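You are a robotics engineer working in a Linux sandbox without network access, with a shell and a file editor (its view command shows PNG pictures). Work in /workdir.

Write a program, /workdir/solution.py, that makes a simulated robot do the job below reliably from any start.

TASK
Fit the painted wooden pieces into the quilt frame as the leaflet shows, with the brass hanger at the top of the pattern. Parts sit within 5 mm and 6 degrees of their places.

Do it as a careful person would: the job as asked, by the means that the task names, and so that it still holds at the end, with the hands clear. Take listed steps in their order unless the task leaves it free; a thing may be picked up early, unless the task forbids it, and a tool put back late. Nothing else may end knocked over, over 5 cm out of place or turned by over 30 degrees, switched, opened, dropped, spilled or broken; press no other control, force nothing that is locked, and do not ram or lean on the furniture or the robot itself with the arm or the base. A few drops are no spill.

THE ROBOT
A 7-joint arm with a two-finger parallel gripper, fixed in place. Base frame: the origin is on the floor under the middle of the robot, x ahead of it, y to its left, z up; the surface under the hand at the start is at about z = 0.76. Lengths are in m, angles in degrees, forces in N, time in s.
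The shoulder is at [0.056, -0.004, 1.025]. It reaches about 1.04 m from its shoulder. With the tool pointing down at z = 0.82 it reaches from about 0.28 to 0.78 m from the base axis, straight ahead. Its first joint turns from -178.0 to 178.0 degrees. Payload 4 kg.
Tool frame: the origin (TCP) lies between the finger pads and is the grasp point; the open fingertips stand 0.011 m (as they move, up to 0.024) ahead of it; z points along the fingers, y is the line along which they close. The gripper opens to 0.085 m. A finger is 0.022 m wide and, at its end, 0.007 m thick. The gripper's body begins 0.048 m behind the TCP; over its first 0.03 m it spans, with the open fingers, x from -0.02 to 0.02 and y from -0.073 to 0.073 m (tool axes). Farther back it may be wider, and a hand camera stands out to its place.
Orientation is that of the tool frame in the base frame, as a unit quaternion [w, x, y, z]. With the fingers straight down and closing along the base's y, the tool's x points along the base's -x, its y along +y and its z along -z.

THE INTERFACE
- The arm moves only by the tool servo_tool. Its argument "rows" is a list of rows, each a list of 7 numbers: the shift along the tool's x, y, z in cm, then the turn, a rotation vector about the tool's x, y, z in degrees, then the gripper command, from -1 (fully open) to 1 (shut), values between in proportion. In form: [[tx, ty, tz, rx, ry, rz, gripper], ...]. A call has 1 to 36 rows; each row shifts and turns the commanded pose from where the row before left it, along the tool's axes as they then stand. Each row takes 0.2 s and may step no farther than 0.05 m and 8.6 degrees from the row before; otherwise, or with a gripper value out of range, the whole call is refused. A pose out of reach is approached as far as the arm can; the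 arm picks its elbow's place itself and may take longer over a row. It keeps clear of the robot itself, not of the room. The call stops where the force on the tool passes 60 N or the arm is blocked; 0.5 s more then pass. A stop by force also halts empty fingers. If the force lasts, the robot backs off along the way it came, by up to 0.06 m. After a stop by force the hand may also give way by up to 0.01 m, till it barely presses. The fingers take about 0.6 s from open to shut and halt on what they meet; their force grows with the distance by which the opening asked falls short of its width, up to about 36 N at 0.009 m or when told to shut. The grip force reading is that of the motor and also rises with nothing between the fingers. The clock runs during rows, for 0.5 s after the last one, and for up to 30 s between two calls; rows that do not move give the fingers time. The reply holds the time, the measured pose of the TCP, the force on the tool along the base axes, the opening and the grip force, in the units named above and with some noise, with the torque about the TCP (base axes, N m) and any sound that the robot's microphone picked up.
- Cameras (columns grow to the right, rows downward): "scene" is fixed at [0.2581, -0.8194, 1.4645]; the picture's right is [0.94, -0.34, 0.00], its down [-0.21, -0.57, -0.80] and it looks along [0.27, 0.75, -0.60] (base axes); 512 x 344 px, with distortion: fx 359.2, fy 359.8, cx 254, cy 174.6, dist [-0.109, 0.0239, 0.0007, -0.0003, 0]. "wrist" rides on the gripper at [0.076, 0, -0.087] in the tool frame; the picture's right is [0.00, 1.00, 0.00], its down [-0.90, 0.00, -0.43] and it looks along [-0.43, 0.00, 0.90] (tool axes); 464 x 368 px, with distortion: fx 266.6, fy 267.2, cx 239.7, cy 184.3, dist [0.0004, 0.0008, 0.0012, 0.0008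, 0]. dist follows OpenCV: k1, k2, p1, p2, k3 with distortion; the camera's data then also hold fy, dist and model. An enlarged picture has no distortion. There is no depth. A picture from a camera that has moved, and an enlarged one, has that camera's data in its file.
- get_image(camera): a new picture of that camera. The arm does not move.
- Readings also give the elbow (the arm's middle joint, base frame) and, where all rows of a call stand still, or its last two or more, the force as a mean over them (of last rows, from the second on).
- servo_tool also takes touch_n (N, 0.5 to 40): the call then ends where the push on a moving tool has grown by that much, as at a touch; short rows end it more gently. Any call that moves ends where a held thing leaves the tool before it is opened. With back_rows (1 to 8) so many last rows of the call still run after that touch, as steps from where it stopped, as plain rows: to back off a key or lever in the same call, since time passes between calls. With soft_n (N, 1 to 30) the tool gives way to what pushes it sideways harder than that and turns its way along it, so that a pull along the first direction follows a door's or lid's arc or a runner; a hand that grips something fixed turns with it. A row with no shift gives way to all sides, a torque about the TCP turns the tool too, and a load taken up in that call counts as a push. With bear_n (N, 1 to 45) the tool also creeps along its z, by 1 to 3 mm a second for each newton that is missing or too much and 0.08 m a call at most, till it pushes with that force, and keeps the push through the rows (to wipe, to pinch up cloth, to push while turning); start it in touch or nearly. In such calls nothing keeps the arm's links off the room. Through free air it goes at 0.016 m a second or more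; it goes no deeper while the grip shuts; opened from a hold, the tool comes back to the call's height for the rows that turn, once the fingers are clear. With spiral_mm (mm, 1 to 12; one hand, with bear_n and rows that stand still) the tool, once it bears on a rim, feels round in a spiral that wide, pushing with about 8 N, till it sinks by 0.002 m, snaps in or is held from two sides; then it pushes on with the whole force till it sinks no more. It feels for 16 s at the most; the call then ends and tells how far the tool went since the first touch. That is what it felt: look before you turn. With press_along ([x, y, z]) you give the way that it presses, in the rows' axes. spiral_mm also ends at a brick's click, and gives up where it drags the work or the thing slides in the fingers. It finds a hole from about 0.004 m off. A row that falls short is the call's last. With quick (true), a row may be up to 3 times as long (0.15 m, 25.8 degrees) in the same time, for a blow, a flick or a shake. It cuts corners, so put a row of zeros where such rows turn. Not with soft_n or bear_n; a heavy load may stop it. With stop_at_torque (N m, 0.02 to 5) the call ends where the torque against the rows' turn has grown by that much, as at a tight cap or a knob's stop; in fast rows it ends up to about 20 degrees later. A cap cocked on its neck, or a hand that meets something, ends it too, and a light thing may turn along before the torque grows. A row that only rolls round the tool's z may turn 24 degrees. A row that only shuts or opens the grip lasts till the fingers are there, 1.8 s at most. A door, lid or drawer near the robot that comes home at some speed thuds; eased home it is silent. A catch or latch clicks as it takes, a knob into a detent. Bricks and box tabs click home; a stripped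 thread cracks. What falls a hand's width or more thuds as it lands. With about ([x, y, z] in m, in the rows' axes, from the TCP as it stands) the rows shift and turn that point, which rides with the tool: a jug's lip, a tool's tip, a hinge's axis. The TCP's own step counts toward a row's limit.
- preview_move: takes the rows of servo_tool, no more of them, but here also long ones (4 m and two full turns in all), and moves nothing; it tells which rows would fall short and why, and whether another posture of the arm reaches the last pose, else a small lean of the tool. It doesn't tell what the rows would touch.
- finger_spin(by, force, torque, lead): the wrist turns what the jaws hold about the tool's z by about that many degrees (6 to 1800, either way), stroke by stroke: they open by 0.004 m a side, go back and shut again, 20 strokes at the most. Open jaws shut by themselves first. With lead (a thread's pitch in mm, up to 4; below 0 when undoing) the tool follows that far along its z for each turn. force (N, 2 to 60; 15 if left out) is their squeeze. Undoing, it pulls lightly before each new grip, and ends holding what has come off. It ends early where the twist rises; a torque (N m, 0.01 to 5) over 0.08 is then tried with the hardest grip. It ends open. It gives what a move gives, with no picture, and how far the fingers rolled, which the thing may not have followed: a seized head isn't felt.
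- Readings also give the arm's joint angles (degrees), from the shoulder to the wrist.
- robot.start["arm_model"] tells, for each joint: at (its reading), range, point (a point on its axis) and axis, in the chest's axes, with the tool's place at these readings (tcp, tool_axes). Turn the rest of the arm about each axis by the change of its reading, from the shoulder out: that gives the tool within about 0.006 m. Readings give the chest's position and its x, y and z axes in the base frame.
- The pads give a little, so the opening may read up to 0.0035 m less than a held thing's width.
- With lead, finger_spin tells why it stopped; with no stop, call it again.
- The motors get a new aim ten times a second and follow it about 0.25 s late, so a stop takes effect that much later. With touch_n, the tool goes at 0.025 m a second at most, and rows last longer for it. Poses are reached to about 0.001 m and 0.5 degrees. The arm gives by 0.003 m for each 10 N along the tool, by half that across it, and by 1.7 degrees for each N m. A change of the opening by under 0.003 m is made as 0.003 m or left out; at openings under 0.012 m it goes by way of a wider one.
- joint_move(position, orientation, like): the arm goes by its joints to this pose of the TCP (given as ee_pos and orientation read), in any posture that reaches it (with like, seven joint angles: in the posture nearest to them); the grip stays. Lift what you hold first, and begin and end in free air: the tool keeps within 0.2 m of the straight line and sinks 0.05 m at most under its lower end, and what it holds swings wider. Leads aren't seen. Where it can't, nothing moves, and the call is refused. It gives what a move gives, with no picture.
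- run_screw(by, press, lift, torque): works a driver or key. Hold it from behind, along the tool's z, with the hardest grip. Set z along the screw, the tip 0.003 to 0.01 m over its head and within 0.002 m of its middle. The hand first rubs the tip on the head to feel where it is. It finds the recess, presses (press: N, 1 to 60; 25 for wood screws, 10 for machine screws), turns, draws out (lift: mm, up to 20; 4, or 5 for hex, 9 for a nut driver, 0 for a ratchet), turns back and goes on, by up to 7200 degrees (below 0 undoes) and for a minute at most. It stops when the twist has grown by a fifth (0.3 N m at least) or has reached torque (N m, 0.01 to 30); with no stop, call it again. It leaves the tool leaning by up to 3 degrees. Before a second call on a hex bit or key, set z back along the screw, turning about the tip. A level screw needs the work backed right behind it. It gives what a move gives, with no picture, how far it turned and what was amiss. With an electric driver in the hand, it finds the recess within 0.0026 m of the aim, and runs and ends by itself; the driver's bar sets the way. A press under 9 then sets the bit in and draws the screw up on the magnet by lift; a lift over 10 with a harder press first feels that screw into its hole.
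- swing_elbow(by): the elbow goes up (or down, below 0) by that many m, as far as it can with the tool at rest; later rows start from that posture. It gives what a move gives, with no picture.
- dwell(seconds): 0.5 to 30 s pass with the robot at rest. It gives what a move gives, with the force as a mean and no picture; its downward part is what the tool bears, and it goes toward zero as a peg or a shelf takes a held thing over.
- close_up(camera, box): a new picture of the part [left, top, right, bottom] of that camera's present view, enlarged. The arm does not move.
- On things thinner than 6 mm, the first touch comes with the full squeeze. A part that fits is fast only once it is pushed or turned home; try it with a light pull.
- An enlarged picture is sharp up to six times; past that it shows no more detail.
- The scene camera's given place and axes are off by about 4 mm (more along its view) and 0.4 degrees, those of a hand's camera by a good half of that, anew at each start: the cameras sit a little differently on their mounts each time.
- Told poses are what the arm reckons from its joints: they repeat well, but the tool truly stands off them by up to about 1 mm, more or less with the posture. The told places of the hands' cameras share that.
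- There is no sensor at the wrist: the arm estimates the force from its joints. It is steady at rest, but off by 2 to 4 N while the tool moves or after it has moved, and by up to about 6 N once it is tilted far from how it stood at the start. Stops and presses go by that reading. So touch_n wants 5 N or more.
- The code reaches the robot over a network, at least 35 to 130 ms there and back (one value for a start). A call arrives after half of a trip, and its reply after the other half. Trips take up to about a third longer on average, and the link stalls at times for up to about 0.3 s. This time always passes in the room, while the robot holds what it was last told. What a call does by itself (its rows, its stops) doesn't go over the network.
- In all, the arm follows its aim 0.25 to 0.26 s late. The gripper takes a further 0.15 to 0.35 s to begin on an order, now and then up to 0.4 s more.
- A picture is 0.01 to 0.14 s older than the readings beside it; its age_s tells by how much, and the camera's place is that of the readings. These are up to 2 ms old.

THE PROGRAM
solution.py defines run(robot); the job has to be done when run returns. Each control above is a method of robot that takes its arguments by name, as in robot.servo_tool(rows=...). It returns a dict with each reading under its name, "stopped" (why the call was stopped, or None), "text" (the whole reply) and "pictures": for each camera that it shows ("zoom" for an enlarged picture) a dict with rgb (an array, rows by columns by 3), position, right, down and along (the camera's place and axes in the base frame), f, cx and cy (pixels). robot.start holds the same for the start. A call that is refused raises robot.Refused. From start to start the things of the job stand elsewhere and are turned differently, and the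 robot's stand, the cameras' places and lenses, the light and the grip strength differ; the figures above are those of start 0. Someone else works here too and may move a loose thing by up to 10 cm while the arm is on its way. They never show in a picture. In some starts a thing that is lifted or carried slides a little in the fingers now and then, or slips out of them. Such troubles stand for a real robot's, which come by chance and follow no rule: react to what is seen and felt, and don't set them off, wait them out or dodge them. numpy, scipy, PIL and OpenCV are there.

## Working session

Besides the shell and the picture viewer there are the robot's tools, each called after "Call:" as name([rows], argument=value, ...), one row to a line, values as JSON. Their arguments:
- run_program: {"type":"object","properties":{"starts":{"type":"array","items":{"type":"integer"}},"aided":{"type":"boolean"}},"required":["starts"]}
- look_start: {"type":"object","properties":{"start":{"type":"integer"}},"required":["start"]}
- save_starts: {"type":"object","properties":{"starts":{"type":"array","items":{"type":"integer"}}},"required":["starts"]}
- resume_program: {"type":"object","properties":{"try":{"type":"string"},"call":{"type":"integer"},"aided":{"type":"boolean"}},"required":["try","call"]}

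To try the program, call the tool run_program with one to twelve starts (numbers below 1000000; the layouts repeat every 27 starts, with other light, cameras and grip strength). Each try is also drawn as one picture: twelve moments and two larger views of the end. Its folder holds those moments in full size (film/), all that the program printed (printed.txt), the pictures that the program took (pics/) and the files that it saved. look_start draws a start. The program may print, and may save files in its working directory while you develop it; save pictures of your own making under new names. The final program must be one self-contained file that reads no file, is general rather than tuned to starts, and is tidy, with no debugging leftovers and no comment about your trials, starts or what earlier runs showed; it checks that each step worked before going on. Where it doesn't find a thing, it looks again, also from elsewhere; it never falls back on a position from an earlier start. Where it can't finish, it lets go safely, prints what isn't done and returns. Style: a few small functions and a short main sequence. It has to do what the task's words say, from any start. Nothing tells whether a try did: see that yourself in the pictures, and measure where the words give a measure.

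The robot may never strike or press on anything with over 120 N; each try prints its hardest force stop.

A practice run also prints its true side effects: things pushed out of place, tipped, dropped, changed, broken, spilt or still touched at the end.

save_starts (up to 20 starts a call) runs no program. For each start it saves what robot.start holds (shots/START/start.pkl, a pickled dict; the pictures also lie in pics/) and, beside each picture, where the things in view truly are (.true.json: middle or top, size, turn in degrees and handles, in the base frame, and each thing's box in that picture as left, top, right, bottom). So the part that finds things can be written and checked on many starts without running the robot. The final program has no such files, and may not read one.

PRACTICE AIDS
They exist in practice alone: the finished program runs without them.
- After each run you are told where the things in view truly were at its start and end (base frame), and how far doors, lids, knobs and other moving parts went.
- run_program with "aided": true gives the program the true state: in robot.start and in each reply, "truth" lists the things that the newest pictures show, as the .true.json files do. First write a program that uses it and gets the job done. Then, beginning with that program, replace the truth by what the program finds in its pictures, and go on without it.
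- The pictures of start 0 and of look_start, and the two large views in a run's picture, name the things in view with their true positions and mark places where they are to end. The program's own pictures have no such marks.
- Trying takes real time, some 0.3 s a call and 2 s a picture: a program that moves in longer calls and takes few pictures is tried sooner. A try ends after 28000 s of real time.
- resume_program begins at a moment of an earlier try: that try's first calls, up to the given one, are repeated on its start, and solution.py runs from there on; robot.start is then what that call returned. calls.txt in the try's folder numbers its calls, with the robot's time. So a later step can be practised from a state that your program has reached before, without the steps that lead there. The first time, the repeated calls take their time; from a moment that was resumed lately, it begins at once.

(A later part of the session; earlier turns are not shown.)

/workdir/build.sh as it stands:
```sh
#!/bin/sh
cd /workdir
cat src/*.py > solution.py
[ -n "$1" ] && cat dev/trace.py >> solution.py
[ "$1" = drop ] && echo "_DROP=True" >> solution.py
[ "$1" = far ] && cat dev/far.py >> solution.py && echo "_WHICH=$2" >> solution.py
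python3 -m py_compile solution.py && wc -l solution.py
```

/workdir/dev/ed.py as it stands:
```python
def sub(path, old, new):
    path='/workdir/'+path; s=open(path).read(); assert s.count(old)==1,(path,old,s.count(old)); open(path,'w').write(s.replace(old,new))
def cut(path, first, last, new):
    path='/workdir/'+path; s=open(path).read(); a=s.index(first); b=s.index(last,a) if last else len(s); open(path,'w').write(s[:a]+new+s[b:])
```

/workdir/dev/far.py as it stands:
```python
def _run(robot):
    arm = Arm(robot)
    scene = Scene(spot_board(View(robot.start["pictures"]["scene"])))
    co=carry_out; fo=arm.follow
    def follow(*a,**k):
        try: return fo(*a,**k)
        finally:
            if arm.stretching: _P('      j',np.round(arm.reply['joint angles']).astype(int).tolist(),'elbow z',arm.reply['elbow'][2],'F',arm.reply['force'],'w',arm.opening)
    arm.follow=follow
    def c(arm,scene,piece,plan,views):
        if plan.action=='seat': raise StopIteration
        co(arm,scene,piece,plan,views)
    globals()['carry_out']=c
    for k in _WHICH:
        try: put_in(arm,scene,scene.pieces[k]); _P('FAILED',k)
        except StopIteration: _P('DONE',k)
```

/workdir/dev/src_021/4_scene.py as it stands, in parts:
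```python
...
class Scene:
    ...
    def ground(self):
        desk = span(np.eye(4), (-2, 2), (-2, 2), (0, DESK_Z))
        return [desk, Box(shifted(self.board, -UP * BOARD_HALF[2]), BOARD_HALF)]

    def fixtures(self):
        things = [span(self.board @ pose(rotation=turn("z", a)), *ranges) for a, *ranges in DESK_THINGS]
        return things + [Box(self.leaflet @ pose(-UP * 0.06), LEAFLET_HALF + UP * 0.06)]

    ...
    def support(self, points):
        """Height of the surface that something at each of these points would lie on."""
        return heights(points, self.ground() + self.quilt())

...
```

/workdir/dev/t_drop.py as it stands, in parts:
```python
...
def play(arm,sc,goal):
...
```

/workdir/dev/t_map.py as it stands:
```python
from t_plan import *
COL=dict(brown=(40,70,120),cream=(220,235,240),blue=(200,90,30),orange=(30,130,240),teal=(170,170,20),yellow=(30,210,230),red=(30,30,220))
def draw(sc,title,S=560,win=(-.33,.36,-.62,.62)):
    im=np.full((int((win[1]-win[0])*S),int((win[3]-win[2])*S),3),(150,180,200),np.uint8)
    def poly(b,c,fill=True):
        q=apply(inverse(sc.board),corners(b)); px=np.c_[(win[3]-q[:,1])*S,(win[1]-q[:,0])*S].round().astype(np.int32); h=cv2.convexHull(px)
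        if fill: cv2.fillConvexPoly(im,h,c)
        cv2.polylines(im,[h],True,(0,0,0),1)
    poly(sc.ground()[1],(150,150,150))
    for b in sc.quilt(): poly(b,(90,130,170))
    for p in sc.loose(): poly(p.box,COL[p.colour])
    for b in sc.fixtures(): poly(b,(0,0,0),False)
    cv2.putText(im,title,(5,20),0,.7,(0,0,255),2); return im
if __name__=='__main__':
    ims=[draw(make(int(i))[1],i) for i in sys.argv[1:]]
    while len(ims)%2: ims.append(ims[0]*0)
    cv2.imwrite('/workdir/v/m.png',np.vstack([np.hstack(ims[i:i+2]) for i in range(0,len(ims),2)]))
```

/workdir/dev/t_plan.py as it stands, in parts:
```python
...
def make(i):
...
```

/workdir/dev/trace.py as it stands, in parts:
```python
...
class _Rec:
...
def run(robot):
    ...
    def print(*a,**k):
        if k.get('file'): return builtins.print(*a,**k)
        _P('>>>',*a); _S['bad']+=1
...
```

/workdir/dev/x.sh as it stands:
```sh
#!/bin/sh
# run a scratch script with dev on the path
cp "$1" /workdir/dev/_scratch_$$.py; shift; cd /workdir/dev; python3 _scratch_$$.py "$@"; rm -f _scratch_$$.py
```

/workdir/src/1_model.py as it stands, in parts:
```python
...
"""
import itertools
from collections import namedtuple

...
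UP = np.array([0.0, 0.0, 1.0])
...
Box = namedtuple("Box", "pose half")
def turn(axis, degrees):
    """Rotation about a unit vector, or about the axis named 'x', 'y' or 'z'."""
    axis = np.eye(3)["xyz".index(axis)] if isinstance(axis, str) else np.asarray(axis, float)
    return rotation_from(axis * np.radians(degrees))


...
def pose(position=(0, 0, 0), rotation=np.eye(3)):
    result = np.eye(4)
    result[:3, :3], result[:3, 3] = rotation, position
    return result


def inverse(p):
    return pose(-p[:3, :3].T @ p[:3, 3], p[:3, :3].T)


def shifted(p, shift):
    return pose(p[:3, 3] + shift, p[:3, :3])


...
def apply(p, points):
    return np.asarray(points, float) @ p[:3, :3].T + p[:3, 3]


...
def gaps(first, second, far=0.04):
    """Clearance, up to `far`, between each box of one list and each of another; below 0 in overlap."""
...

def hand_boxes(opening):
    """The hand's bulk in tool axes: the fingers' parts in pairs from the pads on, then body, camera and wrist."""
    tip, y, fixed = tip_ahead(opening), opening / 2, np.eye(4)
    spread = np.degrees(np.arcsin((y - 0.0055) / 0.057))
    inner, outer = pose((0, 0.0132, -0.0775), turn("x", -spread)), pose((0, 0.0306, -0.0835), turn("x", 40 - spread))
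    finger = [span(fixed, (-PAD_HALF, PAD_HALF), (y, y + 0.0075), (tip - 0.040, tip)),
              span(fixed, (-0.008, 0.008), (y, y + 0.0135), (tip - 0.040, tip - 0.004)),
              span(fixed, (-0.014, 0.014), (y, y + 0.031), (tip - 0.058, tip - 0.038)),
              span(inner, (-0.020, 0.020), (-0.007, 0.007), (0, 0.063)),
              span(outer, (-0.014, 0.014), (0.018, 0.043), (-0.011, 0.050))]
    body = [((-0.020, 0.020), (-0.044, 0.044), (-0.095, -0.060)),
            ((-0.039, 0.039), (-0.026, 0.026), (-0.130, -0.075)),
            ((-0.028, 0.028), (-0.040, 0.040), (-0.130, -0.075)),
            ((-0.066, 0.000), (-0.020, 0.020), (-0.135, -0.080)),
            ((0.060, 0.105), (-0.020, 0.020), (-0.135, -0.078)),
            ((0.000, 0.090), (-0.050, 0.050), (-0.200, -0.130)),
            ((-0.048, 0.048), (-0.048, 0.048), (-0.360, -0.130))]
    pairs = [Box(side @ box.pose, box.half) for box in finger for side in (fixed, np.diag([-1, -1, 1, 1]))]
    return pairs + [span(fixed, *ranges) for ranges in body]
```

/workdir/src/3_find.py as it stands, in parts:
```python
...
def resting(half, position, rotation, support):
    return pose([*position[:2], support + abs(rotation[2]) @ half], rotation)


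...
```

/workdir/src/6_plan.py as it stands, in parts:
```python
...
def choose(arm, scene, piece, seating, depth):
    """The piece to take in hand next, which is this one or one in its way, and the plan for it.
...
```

Call:
run_program(starts=[141,155,3,5,13,23,2,10], aided=true)

```text
start 141: the program ran to its end; ended at 284 s after 131 calls; force stops 0; side effects: none; picture: runs/023_start141/film.png
truly, at the start (base frame, m): red center block middle [0.79, -0.348, 0.773], turned 111.0 degrees; short yellow strip middle [0.768, 0.425, 0.773], turned 10.0 degrees; long yellow strip middle [0.648, -0.16, 0.787], turned -34.0 degrees; short teal strip middle [0.441, 0.447, 0.783], turned 139.0 degrees; long teal strip middle [0.606, -0.252, 0.787], turned -84.0 degrees; short orange strip middle [0.454, -0.251, 0.77], turned -42.0 degrees; long orange strip middle [0.552, -0.16, 0.782], turned 9.0 degrees; short blue strip middle [0.547, -0.245, 0.782], turned -84.0 degrees; long blue strip middle [0.709, -0.124, 0.782], turned -84.0 degrees; short cream strip middle [0.661, -0.306, 0.779], turned 103.0 degrees; long cream strip middle [0.62, 0.439, 0.779], turned 6.0 degrees; short brown strip middle [0.776, -0.168, 0.779], turned -85.0 degrees; long brown strip middle [0.551, 0.38, 0.779], turned 6.0 degrees; quilt frame middle [0.61, 0.235, 0.783], turned -84.0 degrees; grey project board middle [0.619, 0.065, 0.766], turned -84.0 degrees; folded booklet middle [0.506, 0.692, 0.761], turned 11.0 degrees
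truly, at the end (base frame, m): red center block middle [0.523, -0.066, 0.792], turned 97.0 degrees; short yellow strip middle [0.614, -0.051, 0.787], turned -95.0 degrees; long yellow strip middle [0.648, -0.16, 0.787], turned -34.0 degrees; short teal strip middle [0.441, 0.447, 0.783], turned 139.0 degrees; long teal strip middle [0.606, -0.252, 0.787], turned -84.0 degrees; short orange strip middle [0.454, -0.251, 0.77], turned -42.0 degrees; long orange strip middle [0.552, -0.16, 0.782], turned 9.0 degrees; short blue strip middle [0.547, -0.245, 0.782], turned -84.0 degrees; long blue strip middle [0.709, -0.124, 0.782], turned -84.0 degrees; short cream strip middle [0.661, -0.306, 0.779], turned 103.0 degrees; short brown strip middle [0.601, 0.047, 0.779], turned 5.0 degrees; long brown strip middle [0.551, 0.38, 0.779], turned 6.0 degrees; grey project board middle [0.619, 0.065, 0.766], turned -84.0 degrees; quilt frame middle [0.61, 0.235, 0.783], turned -84.0 degrees; coin tube rack middle [0.829, -0.108, 0.804], slid to -0.0 (shut 0.0, open 0.04); coin sorter middle [0.874, -0.103, 0.85], turned -84.0 degrees
truly, parts that move: coin tube rack slides from 0 (shut) to 40 (open) mm: -0 at the start, -0 to -0 on the way, -0 at the end; stapler arm turns from 0 (shut) to 12 (open) degrees: -0 at the start, -0 to -0 on the way, -0 at the end; coin sorter crank turns from 0 (shut) to 360 (open) degrees: -0 at the start, -0 to -0 on the way, -0 at the end

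start 155: the program ran to its end; ended at 287 s after 139 calls; force stops 0; side effects: none; picture: runs/023_start155/film.png
truly, at the start (base frame, m): red center block middle [0.82, -0.275, 0.773], turned -10.0 degrees; short yellow strip middle [0.672, 0.438, 0.787], turned 5.0 degrees; long yellow strip middle [0.693, -0.208, 0.787], turned -85.0 degrees; short teal strip middle [0.388, 0.484, 0.775], turned 23.0 degrees; long teal strip middle [0.583, -0.2, 0.787], turned -97.0 degrees; short orange strip middle [0.506, -0.073, 0.782], turned -85.0 degrees; long orange strip middle [0.603, -0.032, 0.782], turned -123.0 degrees; short blue strip middle [0.42, -0.19, 0.77], turned 55.0 degrees; long blue strip middle [0.681, -0.081, 0.782], turned -85.0 degrees; short cream strip middle [0.637, -0.187, 0.779], turned 100.0 degrees; long cream strip middle [0.551, 0.525, 0.767], turned -175.0 degrees; short brown strip middle [0.736, -0.086, 0.779], turned -85.0 degrees; long brown strip middle [0.532, 0.425, 0.779], turned 5.0 degrees; grey project board middle [0.595, 0.11, 0.766], turned -85.0 degrees; quilt frame middle [0.589, 0.28, 0.783], turned -85.0 degrees
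truly, at the end (base frame, m): red center block middle [0.493, 0.025, 0.792], turned 48.0 degrees; short yellow strip middle [0.672, 0.438, 0.787], turned 5.0 degrees; long yellow strip middle [0.528, -0.183, 0.787], turned -25.0 degrees; short teal strip middle [0.388, 0.484, 0.775], turned 23.0 degrees; long teal strip middle [0.583, -0.2, 0.787], turned -97.0 degrees; short orange strip middle [0.506, -0.073, 0.782], turned -85.0 degrees; long orange strip middle [0.603, -0.032, 0.782], turned -123.0 degrees; short blue strip middle [0.42, -0.19, 0.77], turned 55.0 degrees; long blue strip middle [0.681, -0.081, 0.782], turned -85.0 degrees; short cream strip middle [0.637, -0.187, 0.779], turned 100.0 degrees; long cream strip middle [0.551, 0.525, 0.767], turned -175.0 degrees; short brown strip middle [0.547, 0.087, 0.779], turned -24.0 degrees; long brown strip middle [0.532, 0.425, 0.779], turned 5.0 degrees; grey project board middle [0.595, 0.11, 0.766], turned -85.0 degrees; quilt frame middle [0.589, 0.28, 0.783], turned -85.0 degrees; coin tube rack middle [0.802, -0.067, 0.804], slid to -0.0 (shut 0.0, open 0.04)
truly, parts that move: coin tube rack slides from 0 (shut) to 40 (open) mm: -0 at the start, -0 to -0 on the way, -0 at the end; coin sorter crank turns from 0 (shut) to 360 (open) degrees: -0 at the start, -0 to -0 on the way, -0 at the end

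start 3: the program ran to its end; ended at 251 s after 110 calls; force stops 0; side effects: none; picture: runs/023_start3/film.png
truly, at the start (base frame, m): red center block middle [0.388, -0.544, 0.792], turned -86.0 degrees; short yellow strip middle [0.818, -0.285, 0.773], turned 48.0 degrees; long yellow strip middle [0.314, -0.73, 0.787], turned -129.0 degrees; short teal strip middle [0.657, -0.017, 0.775], turned -17.0 degrees; long teal strip middle [0.254, -0.796, 0.773], turned 153.0 degrees; short orange strip middle [0.272, -0.504, 0.782], turned -129.0 degrees; long orange strip middle [0.136, -0.657, 0.782], turned -91.0 degrees; short blue strip middle [0.164, -0.515, 0.77], turned 42.0 degrees; long blue strip middle [0.393, -0.631, 0.782], turned -129.0 degrees; short cream strip middle [0.312, -0.639, 0.779], turned -129.0 degrees; long cream strip middle [0.726, -0.169, 0.779], turned -39.0 degrees; short brown strip middle [0.429, -0.672, 0.779], turned -129.0 degrees; long brown strip middle [0.636, -0.162, 0.779], turned -39.0 degrees; quilt frame middle [0.576, -0.306, 0.783], turned -129.0 degrees; grey project board middle [0.463, -0.434, 0.766], turned -129.0 degrees; leaflet middle [0.731, -0.513, 0.893], turned -129.0 degrees
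truly, at the end (base frame, m): red center block middle [0.388, -0.544, 0.792], turned -86.0 degrees; short yellow strip middle [0.388, -0.375, 0.787], turned 133.0 degrees; long yellow strip middle [0.314, -0.73, 0.787], turned -129.0 degrees; short teal strip middle [0.657, -0.017, 0.775], turned -17.0 degrees; long teal strip middle [0.254, -0.796, 0.773], turned 153.0 degrees; short orange strip middle [0.272, -0.504, 0.782], turned -129.0 degrees; long orange strip middle [0.136, -0.657, 0.782], turned -91.0 degrees; short blue strip middle [0.164, -0.515, 0.77], turned 42.0 degrees; long blue strip middle [0.393, -0.631, 0.782], turned -129.0 degrees; short cream strip middle [0.312, -0.639, 0.779], turned -129.0 degrees; long cream strip middle [0.726, -0.169, 0.779], turned -39.0 degrees; short brown strip middle [0.442, -0.474, 0.779], turned -8.0 degrees; long brown strip middle [0.636, -0.162, 0.779], turned -39.0 degrees; grey project board middle [0.463, -0.434, 0.766], turned -129.0 degrees; coin tube rack middle [0.49, -0.705, 0.804], slid to -0.0 (shut 0.0, open 0.04); coin sorter middle [0.525, -0.733, 0.85], turned -129.0 degrees
truly, parts that move: coin tube rack slides from 0 (shut) to 40 (open) mm: -0 at the start, -0 to -0 on the way, -0 at the end; stapler arm turns from 0 (shut) to 12 (open) degrees: -0 at the start, -0 to -0 on the way, -0 at the end; coin sorter crank turns from 0 (shut) to 360 (open) degrees: -0 at the start, -0 to -0 on the way, -0 at the end

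start 5: the program ran to its end; ended at 225 s after 117 calls; force stops 0; side effects: none; picture: runs/023_start5/film.png
truly, at the start (base frame, m): red center block middle [0.831, -0.384, 0.773], turned 101.0 degrees; short yellow strip middle [0.801, 0.38, 0.787], turned 179.0 degrees; long yellow strip middle [0.703, -0.325, 0.787], turned -92.0 degrees; short teal strip middle [0.527, 0.426, 0.775], turned 22.0 degrees; long teal strip middle [0.595, -0.37, 0.787], turned 155.0 degrees; short orange strip middle [0.533, -0.169, 0.782], turned -92.0 degrees; long orange strip middle [0.622, -0.162, 0.782], turned -53.0 degrees; short blue strip middle [0.444, -0.228, 0.777], turned 141.0 degrees; long blue strip middle [0.706, -0.198, 0.782], turned -92.0 degrees; short cream strip middle [0.572, -0.295, 0.779], turned 6.0 degrees; long cream strip middle [0.618, 0.369, 0.779], turned 174.0 degrees; short brown strip middle [0.76, -0.209, 0.779], turned -92.0 degrees; long brown strip middle [0.617, 0.323, 0.779], turned -2.0 degrees; grey project board middle [0.643, 0.002, 0.766], turned -92.0 degrees
truly, at the end (base frame, m): red center block middle [0.534, -0.056, 0.792], turned -5.0 degrees; short yellow strip middle [0.698, 0.001, 0.787], turned 148.0 degrees; long yellow strip middle [0.703, -0.325, 0.787], turned -92.0 degrees; short teal strip middle [0.527, 0.426, 0.775], turned 22.0 degrees; short orange strip middle [0.533, -0.169, 0.782], turned -91.0 degrees; long orange strip middle [0.622, -0.162, 0.782], turned -53.0 degrees; short blue strip middle [0.444, -0.228, 0.777], turned 141.0 degrees; long blue strip middle [0.706, -0.198, 0.782], turned -92.0 degrees; short cream strip middle [0.572, -0.295, 0.779], turned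 6.0 degrees; long cream strip middle [0.618, 0.369, 0.779], turned 174.0 degrees; short brown strip middle [0.638, -0.058, 0.779], turned -62.0 degrees; long brown strip middle [0.617, 0.323, 0.779], turned -2.0 degrees; grey project board middle [0.643, 0.002, 0.766], turned -92.0 degrees; quilt frame middle [0.656, 0.172, 0.783], turned -92.0 degrees; coin tube rack middle [0.828, -0.198, 0.804], slid to -0.0 (shut 0.0, open 0.04); coin sorter middle [0.873, -0.199, 0.85], turned -92.0 degrees
truly, parts that move: coin tube rack slides from 0 (shut) to 40 (open) mm: -0 at the start, -0 to -0 on the way, -0 at the end; coin sorter crank turns from 0 (shut) to 360 (open) degrees: -0 at the start, -0 to -0 on the way, -0 at the end; stapler arm turns from 0 (shut) to 12 (open) degrees: -0 at the start, -0 to -0 on the way, -0 at the end

start 13: the program ran to its end; ended at 299 s after 148 calls; force stops 0; side effects: none; picture: runs/023_start13/film.png
truly, at the start (base frame, m): red center block middle [0.791, -0.322, 0.773], turned -96.0 degrees; short yellow strip middle [0.764, 0.51, 0.773], turned -174.0 degrees; long yellow strip middle [0.549, -0.268, 0.787], turned -44.0 degrees; short teal strip middle [0.438, 0.348, 0.781], turned -36.0 degrees; long teal strip middle [0.424, -0.268, 0.773], turned 116.0 degrees; short orange strip middle [0.468, -0.101, 0.782], turned 39.0 degrees; long orange strip middle [0.563, -0.101, 0.782], turned -91.0 degrees; short blue strip middle [0.51, -0.188, 0.782], turned -3.0 degrees; long blue strip middle [0.688, -0.07, 0.782], turned -88.0 degrees; short cream strip middle [0.633, -0.085, 0.779], turned -78.0 degrees; long cream strip middle [0.657, 0.457, 0.779], turned -1.0 degrees; short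 brown strip middle [0.732, -0.123, 0.779], turned -91.0 degrees; long brown strip middle [0.581, 0.406, 0.779], turned -1.0 degrees; quilt frame middle [0.623, 0.256, 0.783], turned -91.0 degrees; grey project board middle [0.612, 0.086, 0.766], turned -91.0 degrees
truly, at the end (base frame, m): red center block middle [0.519, -0.011, 0.792], turned -113.0 degrees; short yellow strip middle [0.647, -0.234, 0.787], turned -24.0 degrees; long yellow strip middle [0.549, -0.268, 0.787], turned -44.0 degrees; short teal strip middle [0.438, 0.348, 0.781], turned -36.0 degrees; long teal strip middle [0.424, -0.268, 0.773], turned 116.0 degrees; short orange strip middle [0.468, -0.101, 0.782], turned 39.0 degrees; long orange strip middle [0.563, -0.1, 0.782], turned -91.0 degrees; short blue strip middle [0.51, -0.188, 0.782], turned -3.0 degrees; long blue strip middle [0.688, -0.07, 0.782], turned -88.0 degrees; short cream strip middle [0.633, -0.085, 0.779], turned -78.0 degrees; long cream strip middle [0.657, 0.457, 0.779], turned -1.0 degrees; short brown strip middle [0.56, 0.055, 0.779], turned 0.0 degrees; long brown strip middle [0.581, 0.406, 0.779], turned -1.0 degrees; grey project board middle [0.612, 0.086, 0.766], turned -91.0 degrees; coin tube rack middle [0.8, -0.111, 0.804], slid to -0.0 (shut 0.0, open 0.04); quilt frame middle [0.623, 0.256, 0.783], turned -91.0 degrees
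truly, parts that move: coin tube rack slides from 0 (shut) to 40 (open) mm: -0 at the start, -0 to -0 on the way, -0 at the end; coin sorter crank turns from 0 (shut) to 360 (open) degrees: -0 at the start, -0 to -0 on the way, -0 at the end; stapler arm turns from 0 (shut) to 12 (open) degrees: -0 at the start, -0 to -0 on the way, -0 at the end

start 23: the program ran to its end; ended at 251 s after 125 calls; force stops 0; side effects: none; picture: runs/023_start23/film.png
truly, at the start (base frame, m): red center block middle [0.778, -0.449, 0.773], turned -113.0 degrees; short yellow strip middle [0.768, 0.239, 0.787], turned -7.0 degrees; long yellow strip middle [0.688, -0.477, 0.783], turned 62.0 degrees; short teal strip middle [0.488, 0.297, 0.775], turned 15.0 degrees; long teal strip middle [0.403, -0.374, 0.773], turned -97.0 degrees; short orange strip middle [0.419, -0.225, 0.777], turned -26.0 degrees; long orange strip middle [0.557, -0.248, 0.782], turned -97.0 degrees; short blue strip middle [0.487, -0.354, 0.782], turned -97.0 degrees; long blue strip middle [0.66, -0.338, 0.782], turned -85.0 degrees; short cream strip middle [0.607, -0.322, 0.779], turned -97.0 degrees; long cream strip middle [0.709, 0.297, 0.779], turned -7.0 degrees; short brown strip middle [0.724, -0.288, 0.779], turned -97.0 degrees; long brown strip middle [0.629, 0.254, 0.779], turned -7.0 degrees
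truly, at the end (base frame, m): red center block middle [0.526, -0.102, 0.792], turned 172.0 degrees; short yellow strip middle [0.768, 0.239, 0.787], turned -7.0 degrees; long yellow strip middle [0.688, -0.15, 0.787], turned 108.0 degrees; short teal strip middle [0.488, 0.297, 0.775], turned 15.0 degrees; long teal strip middle [0.403, -0.374, 0.773], turned -97.0 degrees; short orange strip middle [0.419, -0.224, 0.777], turned -26.0 degrees; long orange strip middle [0.557, -0.248, 0.782], turned -97.0 degrees; short blue strip middle [0.487, -0.354, 0.782], turned -97.0 degrees; long blue strip middle [0.66, -0.338, 0.782], turned -85.0 degrees; short cream strip middle [0.607, -0.322, 0.779], turned -97.0 degrees; long cream strip middle [0.709, 0.297, 0.779], turned -7.0 degrees; short brown strip middle [0.628, -0.143, 0.779], turned -81.0 degrees; long brown strip middle [0.629, 0.254, 0.779], turned -7.0 degrees; grey project board middle [0.626, -0.067, 0.766], turned -97.0 degrees; quilt frame middle [0.655, 0.101, 0.783], turned -97.0 degrees; coin tube rack middle [0.793, -0.283, 0.804], slid to -0.0 (shut 0.0, open 0.04)
truly, parts that move: coin tube rack slides from 0 (shut) to 40 (open) mm: -0 at the start, -0 to -0 on the way, -0 at the end; coin sorter crank turns from 0 (shut) to 360 (open) degrees: -0 at the start, -0 to -0 on the way, -0 at the end

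start 2: the program ran to its end; ended at 172 s after 90 calls; force stops 0; side effects: none; picture: runs/023_start2/film.png
truly, at the start (base frame, m): red center block middle [0.688, -0.17, 0.792], turned -22.0 degrees; short yellow strip middle [0.741, 0.578, 0.773], turned -170.0 degrees; long yellow strip middle [0.641, -0.265, 0.773], turned -16.0 degrees; short teal strip middle [0.499, 0.589, 0.775], turned 93.0 degrees; long teal strip middle [0.536, -0.228, 0.787], turned 85.0 degrees; short orange strip middle [0.486, -0.059, 0.782], turned 8.0 degrees; long orange strip middle [0.552, -0.031, 0.782], turned -90.0 degrees; short blue strip middle [0.471, -0.128, 0.782], turned 157.0 degrees; long blue strip middle [0.668, -0.043, 0.782], turned -90.0 degrees; short cream strip middle [0.606, -0.123, 0.779], turned 77.0 degrees; long cream strip middle [0.644, 0.526, 0.779], turned 0.0 degrees; short brown strip middle [0.722, -0.053, 0.779], turned -90.0 degrees; long brown strip middle [0.569, 0.476, 0.779], turned 0.0 degrees; expired member card middle [0.563, -0.379, 0.76], turned -85.0 degrees; blunt pencil middle [0.468, -0.44, 0.764], turned -91.0 degrees; blunt pencil middle [0.49, -0.44, 0.764], turned -90.0 degrees
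truly, at the end (base frame, m): red center block middle [0.688, -0.17, 0.792], turned -22.0 degrees; short yellow strip middle [0.655, 0.135, 0.787], turned -17.0 degrees; long yellow strip middle [0.641, -0.265, 0.773], turned -16.0 degrees; short teal strip middle [0.499, 0.589, 0.775], turned 93.0 degrees; long teal strip middle [0.536, -0.228, 0.787], turned 85.0 degrees; short orange strip middle [0.486, -0.059, 0.782], turned 8.0 degrees; long orange strip middle [0.552, -0.031, 0.782], turned -90.0 degrees; short blue strip middle [0.471, -0.128, 0.782], turned 157.0 degrees; long blue strip middle [0.668, -0.043, 0.782], turned -90.0 degrees; short cream strip middle [0.606, -0.123, 0.779], turned 77.0 degrees; long cream strip middle [0.644, 0.526, 0.779], turned 0.0 degrees; short brown strip middle [0.581, 0.096, 0.779], turned -45.0 degrees; long brown strip middle [0.569, 0.476, 0.779], turned 0.0 degrees; junk postcard middle [0.654, -0.37, 0.761], turned -93.0 degrees; coin tube rack middle [0.79, -0.041, 0.804], slid to -0.0 (shut 0.0, open 0.04); expired member card middle [0.563, -0.379, 0.76], turned -85.0 degrees
truly, parts that move: coin tube rack slides from 0 (shut) to 40 (open) mm: -0 at the start, -0 to -0 on the way, -0 at the end; stapler arm turns from 0 (shut) to 12 (open) degrees: -0 at the start, -0 to -0 on the way, -0 at the end; coin sorter crank turns from 0 (shut) to 360 (open) degrees: -0 at the start, -0 to -0 on the way, -0 at the end

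start 10: the program ran to its end; ended at 183 s after 86 calls; force stops 0; side effects: none; picture: runs/023_start10/film.png
truly, at the start (base frame, m): red center block middle [0.714, -0.247, 0.792], turned -171.0 degrees; short yellow strip middle [0.793, 0.388, 0.787], turned -3.0 degrees; long yellow strip middle [0.655, -0.074, 0.787], turned 88.0 degrees; short teal strip middle [0.504, 0.422, 0.775], turned -23.0 degrees; long teal strip middle [0.624, -0.295, 0.787], turned 144.0 degrees; short orange strip middle [0.485, -0.087, 0.778], turned -129.0 degrees; long orange strip middle [0.608, -0.109, 0.782], turned -93.0 degrees; short blue strip middle [0.509, -0.224, 0.782], turned -84.0 degrees; long blue strip middle [0.723, -0.127, 0.782], turned -93.0 degrees; short cream strip middle [0.662, -0.18, 0.779], turned -93.0 degrees; long cream strip middle [0.795, 0.463, 0.776], turned -14.0 degrees; short brown strip middle [0.777, -0.14, 0.779], turned -93.0 degrees; long brown strip middle [0.653, 0.396, 0.779], turned -3.0 degrees; quilt frame middle [0.687, 0.244, 0.783], turned -93.0 degrees
truly, at the end (base frame, m): red center block middle [0.714, -0.247, 0.792], turned -171.0 degrees; short yellow strip middle [0.737, 0.055, 0.787], turned 41.0 degrees; long yellow strip middle [0.655, -0.074, 0.787], turned 88.0 degrees; short teal strip middle [0.504, 0.422, 0.775], turned -23.0 degrees; long teal strip middle [0.624, -0.295, 0.787], turned 144.0 degrees; short orange strip middle [0.485, -0.087, 0.778], turned -128.0 degrees; long orange strip middle [0.608, -0.109, 0.782], turned -93.0 degrees; short blue strip middle [0.509, -0.224, 0.782], turned -84.0 degrees; long blue strip middle [0.723, -0.127, 0.782], turned -93.0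 degrees; short cream strip middle [0.662, -0.18, 0.779], turned -93.0 degrees; long cream strip middle [0.795, 0.463, 0.776], turned -14.0 degrees; short brown strip middle [0.66, 0.03, 0.779], turned -49.0 degrees; long brown strip middle [0.653, 0.396, 0.779], turned -3.0 degrees; junk postcard middle [0.69, -0.452, 0.761], turned -96.0 degrees; coin tube rack middle [0.845, -0.131, 0.804], slid to -0.0 (shut 0.0, open 0.04); expired member card middle [0.6, -0.457, 0.76], turned -88.0 degrees
truly, parts that move: coin tube rack slides from 0 (shut) to 40 (open) mm: -0 at the start, -0 to -0 on the way, -0 at the end; coin sorter crank turns from 0 (shut) to 360 (open) degrees: -0 at the start, -0 to -0 on the way, -0 at the end
```

```bash
cd /workdir; for d in runs/023_*; do echo "== $d"; grep "PLAN.* S \|>>>\|STOP\|FAILED\|CRASH\|SOUND\|none" $d/out.txt | cut -c1-130; grep "   j \[" $d/out.txt | sed 's/.* j //; s/[][,]//g' | awk '{if($10<m||!m)m=$10; if($6<j||j=="")j=$6; a=$5<0?-$5:$5; if(a>k)k=a; a=$3<0?-$3:$3; if(a>l)l=a} END{print "   min elbow z",m,"min j6",j,"max|j5|",k,"max|j3|",l}'; done; grep "   j \[\|approach" runs/023_start23/out.txt | tail -16 | cut -c1-130
```

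```text
== runs/023_start10
[ 29   70s] PLAN short brown strip: lay S b30 w26 lean42 mis6 tw72 -> lean42 left0 (16.8s)
   min elbow z 1.0848 min j6 41 max|j5| 62 max|j3| 8
== runs/023_start13
[ 98  186s] PLAN red center block: lay S b137 w26 lean35 mis0 tw24 -> lean45 left10 (58.2s)
[103  223s] >>> red center block: it no longer lies where it was seen
   min elbow z 1.2611 min j6 20 max|j5| 34 max|j3| 18
== runs/023_start141
[ 58  116s] PLAN short yellow strip: push S b179 w0 lean40 mis0 tw58 by [-19.7  -3.4   0. ] (201.5s)
   min elbow z 1.1129 min j6 51 max|j5| 31 max|j3| 12
== runs/023_start155
[ 65  137s]    STOP stopped in row 6: the held thing left the tool; the commanded pose is now t [0.3, -1.1, 0.3] 0.0
[ 65  137s] >>> short brown strip: it has slipped out of the fingers
[110  213s] PLAN red center block: lay S b182 w26 lean42 mis0 tw11 -> lean48 left0 (27.5s)
   min elbow z 1.1657 min j6 4 max|j5| 78 max|j3| 64
== runs/023_start2
[ 76  150s]    STOP stopped in row 11: the force on the tool changed by as much as was asked; t [-0.9, -1.4, 1.0] 0.0256
   min elbow z  min j6  max|j5|  max|j3| 
== runs/023_start23
   min elbow z  min j6  max|j5|  max|j3| 
== runs/023_start3
[ 61  132s] PLAN short yellow strip: push S b0 w0 lean40 mis0 tw-32 by [-15.1  13.1   0. ] (221.0s)
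   min elbow z 1.1339 min j6 45 max|j5| 11 max|j3| 34
== runs/023_start5
[ 30   66s] PLAN short brown strip: lay S b66 w26 lean42 mis6 tw-100 -> lean42 left0 (17.9s)
[ 43  106s]    STOP stopped in row 8: the force on the tool changed by as much as was asked; th [-0.7, -1.0, 4.5] 0.0255
   min elbow z 1.131 min j6 29 max|j5| 16 max|j3| 46
[ 36   80s]   approach corr [ 0.1  0.  -0. ] err[-0.6 -0.1  0. ] yaw0.5 tilt 0.0/0 j [13, 75, 44, 37, 0, 76, -94] 
[ 76  173s]   approach corr [ 0.1 -0.2 -0.3] err[-0.6 -0.8  0.1] yaw0.5 tilt 17.9/18 j [-53, 68, -20, 39, -4, 59, 18] 
[105  217s]   approach corr [-0.2 -0.3 -0. ] err[-0.3 -1.  -0.2] yaw-42.4 tilt 90.0/90 j [-45, 62, -17, 60, -1, 26, 17] 
```

```bash
cd /workdir; grep -A14 "PLAN red center block: lay S" runs/023_start13/out.txt | cut -c1-150; echo; grep -A22 "PLAN red center block: lay S" runs/023_start155/out.txt | cut -c1-150; cat > /tmp/b.py <<'E'
from t_bite import *
import cProfile,pstats
arm,sc=make(3)
for p in sc.pieces[:11]: p.pose=sc.frame@p.place; p.seated=True
cProfile.run('choose(arm,sc,sc.pieces[11],True,2)','/tmp/prof'); pstats.Stats('/tmp/prof').sort_stats('cumtime').print_stats(18)
E
OMP_NUM_THREADS=1 dev/x.sh /tmp/b.py | grep "src/\|seconds" | cut -c1-120
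```

```text
[ 98  186s] PLAN red center block: lay S b137 w26 lean35 mis0 tw24 -> lean45 left10 (58.2s)
[ 99  218s]       j [-52, 56, -18, 70, -34, 40, 43] elbow z 1.2611 F [1.2, -0.8, -0.3] w 0.0328
[100  219s]       j [-51, 54, -18, 69, -33, 43, 41] elbow z 1.2749 F [0.1, -2.6, 1.5] w 0.0328
[101  221s]       j [-43, 44, -13, 88, -24, 20, 50] elbow z 1.3302 F [-0.2, -2.2, -0.5] w 0.0328
[102  223s]       j [-35, 53, -8, 75, -23, 22, 46] elbow z 1.278 F [-0.3, -1.7, -0.8] w 0.0328
[103  223s] >>> red center block: it no longer lies where it was seen
[104  224s]       j [-35, 53, -8, 75, -23, 22, 46] elbow z 1.2769 F [-0.2, -1.6, -0.9] w 0.0328
[105  228s]       j [-37, 48, -9, 80, -22, 23, 46] elbow z 1.308 F [0.0, -1.2, -1.2] w 0.0328
[106  229s]       j [-37, 47, -9, 79, -22, 24, 45] elbow z 1.3121 F [0.0, -2.2, -0.4] w 0.0328
[107  232s]       j [-21, 6, 13, 90, -2, 84, 2] elbow z 1.443 F [-1.4, -1.0, 0.1] w 0.0328
[116  248s]    elbow [-45.7, 52.9, -3.4, 85.3, -76.8, 36.9, 83.8] [0.6826, -0.3294, 0.842]
[117  248s]   refit red center block x2 0.01 err[77.  12.9 10.3] yaw-31.6 tilt 78.3/90 BAD misfit 99.0 
[117  248s]   search red center block 0.56 0.56 0.30 err[-0.6  0.1 -0.2] yaw-4.7 tilt 90.0/90 
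[120  256s]    elbow [-2.1, 59.5, 43.3, 50.1, -21.1, 69.4, 2.8] [0.6927, -0.2909, 0.8891]
[123  260s]    elbow [-33.1, 56.3, 13.8, 48.4, -30.6, 72.0, 21.3] [0.6614, -0.3522, 0.8887]

[110  213s] PLAN red center block: lay S b182 w26 lean42 mis0 tw11 -> lean48 left0 (27.5s)
[111  243s]       j [-41, 54, -3, 83, -75, 37, 81] elbow z 1.2741 F [-1.1, -1.1, 1.5] w 0.0356
[112  245s]       j [-40, 50, -1, 82, -71, 40, 75] elbow z 1.2979 F [0.1, -2.4, 0.2] w 0.0356
[113  246s]       j [-24, 43, 2, 93, -75, 10, 84] elbow z 1.3321 F [-0.9, -1.9, 2.0] w 0.0356
[114  247s]       j [-26, 44, -2, 93, -77, 7, 88] elbow z 1.327 F [0.8, -1.4, 3.5] w 0.0356
[115  249s]       j [-25, 52, -2, 85, -76, 7, 86] elbow z 1.282 F [0.5, -1.9, 1.9] w 0.0356
[117  250s]       j [-25, 54, -1, 83, -76, 8, 86] elbow z 1.2721 F [-0.2, -2.5, 3.4] w 0.0356
[117  250s]   approach corr [-0.1 -0.5  0. ] err[-0.5 -1.7 -0.2] yaw-34.2 tilt 90.0/90 j [-25, 54, -1, 83, -76, 8, 86] 
[118  252s]       j [-23, 58, 1, 78, -75, 9, 83] elbow z 1.2462 F [-0.6, -1.2, 4.1] w 0.0356
[119  253s]       j [-23, 58, 1, 78, -75, 9, 83] elbow z 1.2462 F [-0.2, -0.9, 3.2] w 0.0256
[120  255s]       j [-21, 57, 4, 78, -73, 11, 80] elbow z 1.2531 F [0.4, -0.8, 0.9] w 0.0256
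[121  256s]       j [-23, 49, 2, 87, -74, 10, 83] elbow z 1.3021 F [0.0, -1.0, 1.8] w 0.0256
[122  258s]       j [-37, 41, -12, 99, -78, 4, 96] elbow z 1.344 F [0.6, -0.2, 1.8] w 0.0256
[123  262s]       j [38, 63, 46, 61, -6, 103, 50] elbow z 1.2109 F [1.1, -0.8, 1.7] w 0.0256
[124  263s]       j [38, 65, 45, 62, -7, 99, 49] elbow z 1.1969 F [0.1, 0.6, 0.5] w 0.0256
[125  265s]       j [38, 68, 45, 63, -9, 97, 48] elbow z 1.1771 F [-0.2, -0.6, 1.6] w 0.0256
[126  267s]       j [37, 69, 45, 63, -10, 96, 48] elbow z 1.1689 F [0.5, 0.8, 5.7] w 0.0256
[127  268s]       j [37, 69, 45, 63, -10, 96, 48] elbow z 1.1699 F [-0.7, 0.6, 1.4] w 0.0256
[128  269s]       j [38, 69, 45, 63, -9, 96, 48] elbow z 1.1701 F [1.0, -0.2, -0.2] w 0.0324
[129  271s]       j [37, 69, 45, 61, -9, 98, 47] elbow z 1.1691 F [-0.5, 0.5, 0.8] w 0.0324
[130  272s]       j [36, 70, 44, 53, -9, 104, 47] elbow z 1.1657 F [-1.3, 0.1, 0.0] w 0.0324
[131  273s]       j [36, 68, 46, 53, -9, 106, 48] elbow z 1.178 F [-0.2, 0.3, 0.4] w 0.0324
[132  276s]       j [74, 10, 64, 91, -8, 85, 11] elbow z 1.4389 F [1.0, -1.9, 0.8] w 0.0324
         177906401 function calls in 168.099 seconds
        1    0.000    0.000  168.119  168.119 /workdir/src/6_plan.py:322(choose)
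        3    0.000    0.000  166.894   55.631 /workdir/src/6_plan.py:312(choose_grip)
        3    0.001    0.000  166.887   55.629 /workdir/src/6_plan.py:223(plan_grip)
        6    0.059    0.010  166.887   27.814 /workdir/src/6_plan.py:201(plan_onto_board)
        6    4.600    0.767  163.841   27.307 /workdir/src/6_plan.py:91(grips)
   199923    6.712    0.000   54.123    0.000 /workdir/src/1_model.py:196(hand_boxes)
   238869    2.575    0.000   37.311    0.000 /workdir/src/5_arm.py:63(reaches)
  2402725   10.612    0.000   37.077    0.000 /workdir/src/1_model.py:105(span)
    69044    0.583    0.000   36.935    0.001 /workdir/src/6_plan.py:21(clearance)
    69370    9.758    0.000   32.410    0.000 /workdir/src/1_model.py:115(gaps)
   264387    1.320    0.000   19.765    0.000 /workdir/src/5_arm.py:56(attitude)
   189904    1.895    0.000   19.592    0.000 /workdir/src/5_arm.py:72(within)
```

```bash
cd /workdir; cat > /tmp/a.py <<'E'
from ed import *
sub('src/1_model.py','import itertools\n','import functools\nimport itertools\n')
sub('src/1_model.py','def hand_boxes(','@functools.lru_cache\ndef hand_boxes(')
E
dev/x.sh /tmp/a.py; cat dev/t_drop.py; cd dev; export OMP_NUM_THREADS=1; (timeout 560 python3 t_drop.py 0:100 > /tmp/o1 2>&1 &  timeout 560 python3 t_drop.py 100:200 > /tmp/o2 2>&1; wait); cat /tmp/o1 /tmp/o2 | cut -c1-170 | head -50
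```

```text
from t_map import *
def case(seed):
    rng=np.random.default_rng(seed); arm,sc=make(int(rng.integers(27))); k=int(rng.integers(13)); p=sc.pieces[k]
    for q in sc.pieces[:k]: q.pose=sc.frame@q.place; q.seated=True
    solids=sc.ground()+sc.quilt()+[q.box for q in sc.loose(p)]; c=p.pose[:3,3].copy(); R=levelled(p.pose[:3,:3])[0]
    while True:
        if seed%3==0:
            pos=c+turn('z',rng.uniform(0,360))@[rng.uniform(.05,.1),0,0]; P=resting(p.half,pos,turn('z',rng.uniform(-15,15))@R,sc.support(pos))
            if gaps([Box(shifted(P,UP*.002),p.half)],sc.solids(p)).min()<0.001 or sc.support(pos)>.78: continue
        else:
            t=min(1,rng.uniform(0,1.2)); pos=c*(1-t)+t*sc.frame[:3,3]+rng.normal(0,.025,3)
            face=FACES_UP[rng.choice(3,p=[.7,.3,0] if p.half[0]>.03 else [.5,.25,.25])]
            yaw=heading(R[:,0])+t*rng.choice([0,90,-90])+rng.normal(0,8)
            P=settled(p,pos,yaw,face,solids)
            if gaps([Box(P,p.half)],sc.fixtures()).min()<0 or gaps([Box(P,p.half)],solids).min()<-.002: continue
        p.pose=P; return arm,sc,p
def play(arm,sc,goal):
    log=[]; arm.aim=arm.home()
    for step in range(8):
        ch=choose(arm,sc,goal,True,2)
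        if ch is None: return log+['NO PLAN']
        p,plan=ch
        if plan.action=='seat': return log
        r=plan.end[:3,:3]; log.append(plan.action+('' if p is goal else '*'))
        try: route(arm,sc,backed(plan.grip.tool,APPROACH),hand_boxes(plan.grip.opening))
        except Trouble: log.append('NOROUTE')
        if plan.action=='push':
            log[-1]+=str(round(distance(p.pose,plan.end)[0]*1e3)); p.pose=plan.end
            if gaps([p.box],sc.solids(p)).min()>.002: p.pose=resting(p.half,p.pose[:3,3],levelled(r)[0],sc.support(p.pose[:3,3]))
            continue
        if abs(p.pose[2,:3]).argmax()!=2 and abs(r[2,2])>.5: r=rotation_from(swing(r[:,2]*np.sign(r[2,2]),UP))@r
        p.pose=resting(p.half,plan.end[:3,3],r,BOARD_Z)
    return log+['LOOP']
if __name__=='__main__':
  if sys.argv[1]=='draw':
    ims=[draw(case(int(i))[1],i) for i in sys.argv[2:]]
    while len(ims)%2: ims.append(ims[0]*0)
    cv2.imwrite('/workdir/v/m.png',np.vstack([np.hstack(ims[i:i+2]) for i in range(0,len(ims),2)]))
  else:
    for seed in (range(*map(int,sys.argv[1].split(':'))) if ':' in sys.argv[1] else map(int,sys.argv[1:])):
        arm,sc,p=case(seed); where=apply(inverse(sc.board),p.pose[:3,3])*1e3; tilt=levelled(p.pose[:3,:3])[1]; t0=time.time()
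        print(seed,p.name,where.round(),f'tilt{tilt:.0f}',' '.join(play(arm,sc,p)),f'{time.time()-t0:.0f}s',flush=True)
0 long teal strip [ -45. -330.   15.] tilt0  0s
1 long orange strip [ -4. 137.  37.] tilt8 lay 2s
2 short cream strip [  -2. -165.   14.] tilt15 lay 1s
3 short brown strip [120. -48.   7.] tilt0  0s
4 red center block [ 85. -40.  20.] tilt0  0s
5 long yellow strip [-14. 164.  61.] tilt32 lay 3s
6 long orange strip [ -78. -125.   10.] tilt0  0s
7 long teal strip [-18. 149.  43.] tilt22 lay lay 6s
8 long blue strip [-42. 158.  37.] tilt8 lay 2s
9 short yellow strip [ 53. 320.  15.] tilt0  0s
10 red center block [ 122. -252.   20.] tilt0 lay 4s
11 short brown strip [76. 28. 28.] tilt17 lay 1s
12 short cream strip [   1. -185.    7.] tilt0 lay 2s
13 short yellow strip [-19. 164.  63.] tilt0  0s
14 long yellow strip [  -9. -222.   13.] tilt0 lay 2s
15 short teal strip [-148.  326.   15.] tilt0  0s
16 short orange strip [-33.  30.  24.] tilt22 lay 2s
17 long yellow strip [  38. -260.   15.] tilt0  0s
18 short blue strip [-124. -363.   10.] tilt0  0s
19 short blue strip [ -0. 154.  30.] tilt0 lay 1s
20 short cream strip [ 16. 111.  36.] tilt8 lay 2s
21 long yellow strip [ -17. -337.   15.] tilt0  0s
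22 long blue strip [  17. -122.   34.] tilt0 lay 1s
23 short teal strip [-15. 210.  63.] tilt0  0s
24 long blue strip [ 129. -178.   10.] tilt0 lay 3s
25 long cream strip [ 26. 315.   7.] tilt0 lay 2s
26 long orange strip [-12. -45.  10.] tilt0  0s
27 short teal strip [-218.  442.    3.] tilt0  0s
28 short yellow strip [-28. 154.  61.] tilt0 lay 2s
29 long brown strip [-18. 223.  30.] tilt0  0s
30 short cream strip [  18. -190.    7.] tilt0  0s
31 short yellow strip [ -6. 268.  44.] tilt20 lay 4s
32 long cream strip [  3. 249.  44.] tilt0 lay 1s
33 short blue strip [-107. -249.   10.] tilt0  0s
34 long brown strip [ 55. 182.  36.] tilt0 lay 1s
35 long blue strip [59. 27. 26.] tilt14 lay 2s
36 long cream strip [ 28. 447.  -5.] tilt0 lay 2s
37 short teal strip [-68. 242.  53.] tilt17 lay 3s
38 long orange strip [-47. -99.  10.] tilt0  0s
39 long orange strip [ -74. -238.   10.] tilt0  0s
40 short teal strip [-51. 234.  64.] tilt0 lay 2s
41 red center block [  5. 140.  68.] tilt0  0s
42 long yellow strip [ -27. -381.   13.] tilt0 lay 2s
43 long teal strip [-187. -353.    3.] tilt0  0s
44 short brown strip [ 90. -63.  13.] tilt0 lay 1s
45 short orange strip [-262. -251.   -2.] tilt0  0s
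46 short yellow strip [123. 421.   3.] tilt0 lay 4s
47 short teal strip [-65. 145.  53.] tilt0  0s
48 short blue strip [-203. -324.   -2.] tilt0  0s
49 long blue strip [19. 26. 26.] tilt14 lay 2s
```

```bash
cd /workdir; cat /tmp/o1 /tmp/o2 | wc -l; cat /tmp/o1 /tmp/o2 | grep "NO\|LOOP\|push\|Error" | cut -c1-150; cat > /tmp/b.py <<'E'
from t_drop import *
# the far pieces, moved by 6-10 cm in any free direction
for seed in range(int(sys.argv[1]),44,2):
    rng=np.random.default_rng(seed); i,k=[(3,11),(6,11),(5,12),(13,12),(20,12),(23,12),(17,12),(0,12),(22,11),(13,11),(19,12)][seed%11]
    arm,sc=make(i); p=sc.pieces[k]
    for q in sc.pieces[:k]: q.pose=sc.frame@q.place; q.seated=True
    c=p.pose[:3,3].copy(); R=p.pose[:3,:3]
    while True:
        pos=c+turn('z',rng.uniform(0,360))@[rng.uniform(.06,.1),0,0]; P=resting(p.half,pos,turn('z',rng.uniform(0,180))@R,sc.support(pos))
        if gaps([Box(shifted(P,UP*.002),p.half)],sc.ground()).min()>.001 and gaps([Box(P,p.half+UP*.1)],sc.fixtures()).min()>.01 and sc.support(pos)<.78: break
    p.pose=P; t0=time.time()
    print(seed,i,p.name,(apply(inverse(sc.board),pos)*1e3).round(),' '.join(play(arm,sc,p)),f'{time.time()-t0:.0f}s',flush=True)
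E
export OMP_NUM_THREADS=1; (timeout 570 dev/x.sh /tmp/b.py 0 > /tmp/o1 2>&1 &  timeout 570 dev/x.sh /tmp/b.py 1 > /tmp/o2 2>&1; wait); cat /tmp/o1 /tmp/o2 | wc -l;  cat /tmp/o1 /tmp/o2 | grep "NO\|LOOP\|push\|Error"
```

```text
200
44
5 23 red center block [ 283. -351.    1.] NO PLAN 31s
17 17 red center block [ 252. -356.    1.] NO PLAN 42s
21 19 red center block [ 198. -374.    1.] lay NOROUTE lay 28s
27 23 red center block [ 271. -378.    1.] NO PLAN 31s
37 20 red center block [ 268. -351.    1.] NO PLAN 41s
```

```bash
cd /workdir; ./build.sh && awk 'length>120' solution.py | wc -l; python3 - <<'E'
import ast,re
s=open('/workdir/solution.py').read(); t=ast.parse(s)
names={n.name for n in ast.walk(t) if isinstance(n,(ast.FunctionDef,ast.ClassDef))}|{x.id for n in t.body if isinstance(n,ast.Assign) for g in n.targets for x in ast.walk(g) if isinstance(x,ast.Name)}
print('unused:',[n for n in names if len(re.findall(r'\b'+n+r'\b',s))<2])
E
diff <(cat dev/src_021/*.py) solution.py | grep -c '^[<>]'; sed -n '/^def choose_grip/,/^# ----/p' solution.py | head -40
```

```text
1653 solution.py
0
unused: ['run']
91
def choose_grip(arm, scene, piece, seating, depth, margin, *fingers):
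    """A plan to grip the piece, or else one for the piece that is in the way of its grip."""
    plan = plan_grip(arm, scene, piece, Room(scene.obstacles(piece, margin), *fingers), seating)
    if plan:
        return piece, plan
    cleared = Room(scene.obstacles(piece, margin, loose=False), *fingers)
    other = depth > 0 and in_the_way(arm, scene, piece, cleared, seating)
    return choose(arm, scene, other, False, depth - 1) if other else None


def choose(arm, scene, piece, seating, depth):
    """The piece to take in hand next, which is this one or one in its way, and the plan for it.
    A firm grip is best, the roomier the better; then comes a push, and last a scant grip."""
    home = [Box(scene.frame @ piece.place @ pose(UP * 0.02), piece.half + 0.015)]
    for other in scene.loose(piece):
        if seating and gaps(home, [other.box]).min() < 0:
            return choose(arm, scene, other, False, depth - 1)
    for arm.stretching, margin, spare in ((False, 0.008, 0.013), (True, 0.007, 0.010), (True, 0.003, 0.007)):
        choice = choose_grip(arm, scene, piece, seating, depth, margin, spare, FIRM)
        if choice:
            return choice
    for margin in (0.008, 0.002):
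        plan = plan_push(arm, scene, piece, scene.obstacles(piece, margin))
        if plan:
            return piece, plan
    return choose_grip(arm, scene, piece, seating, depth, 0.002, 0.006, SCANT)


# ---------------------------------------------------------------- looking
```

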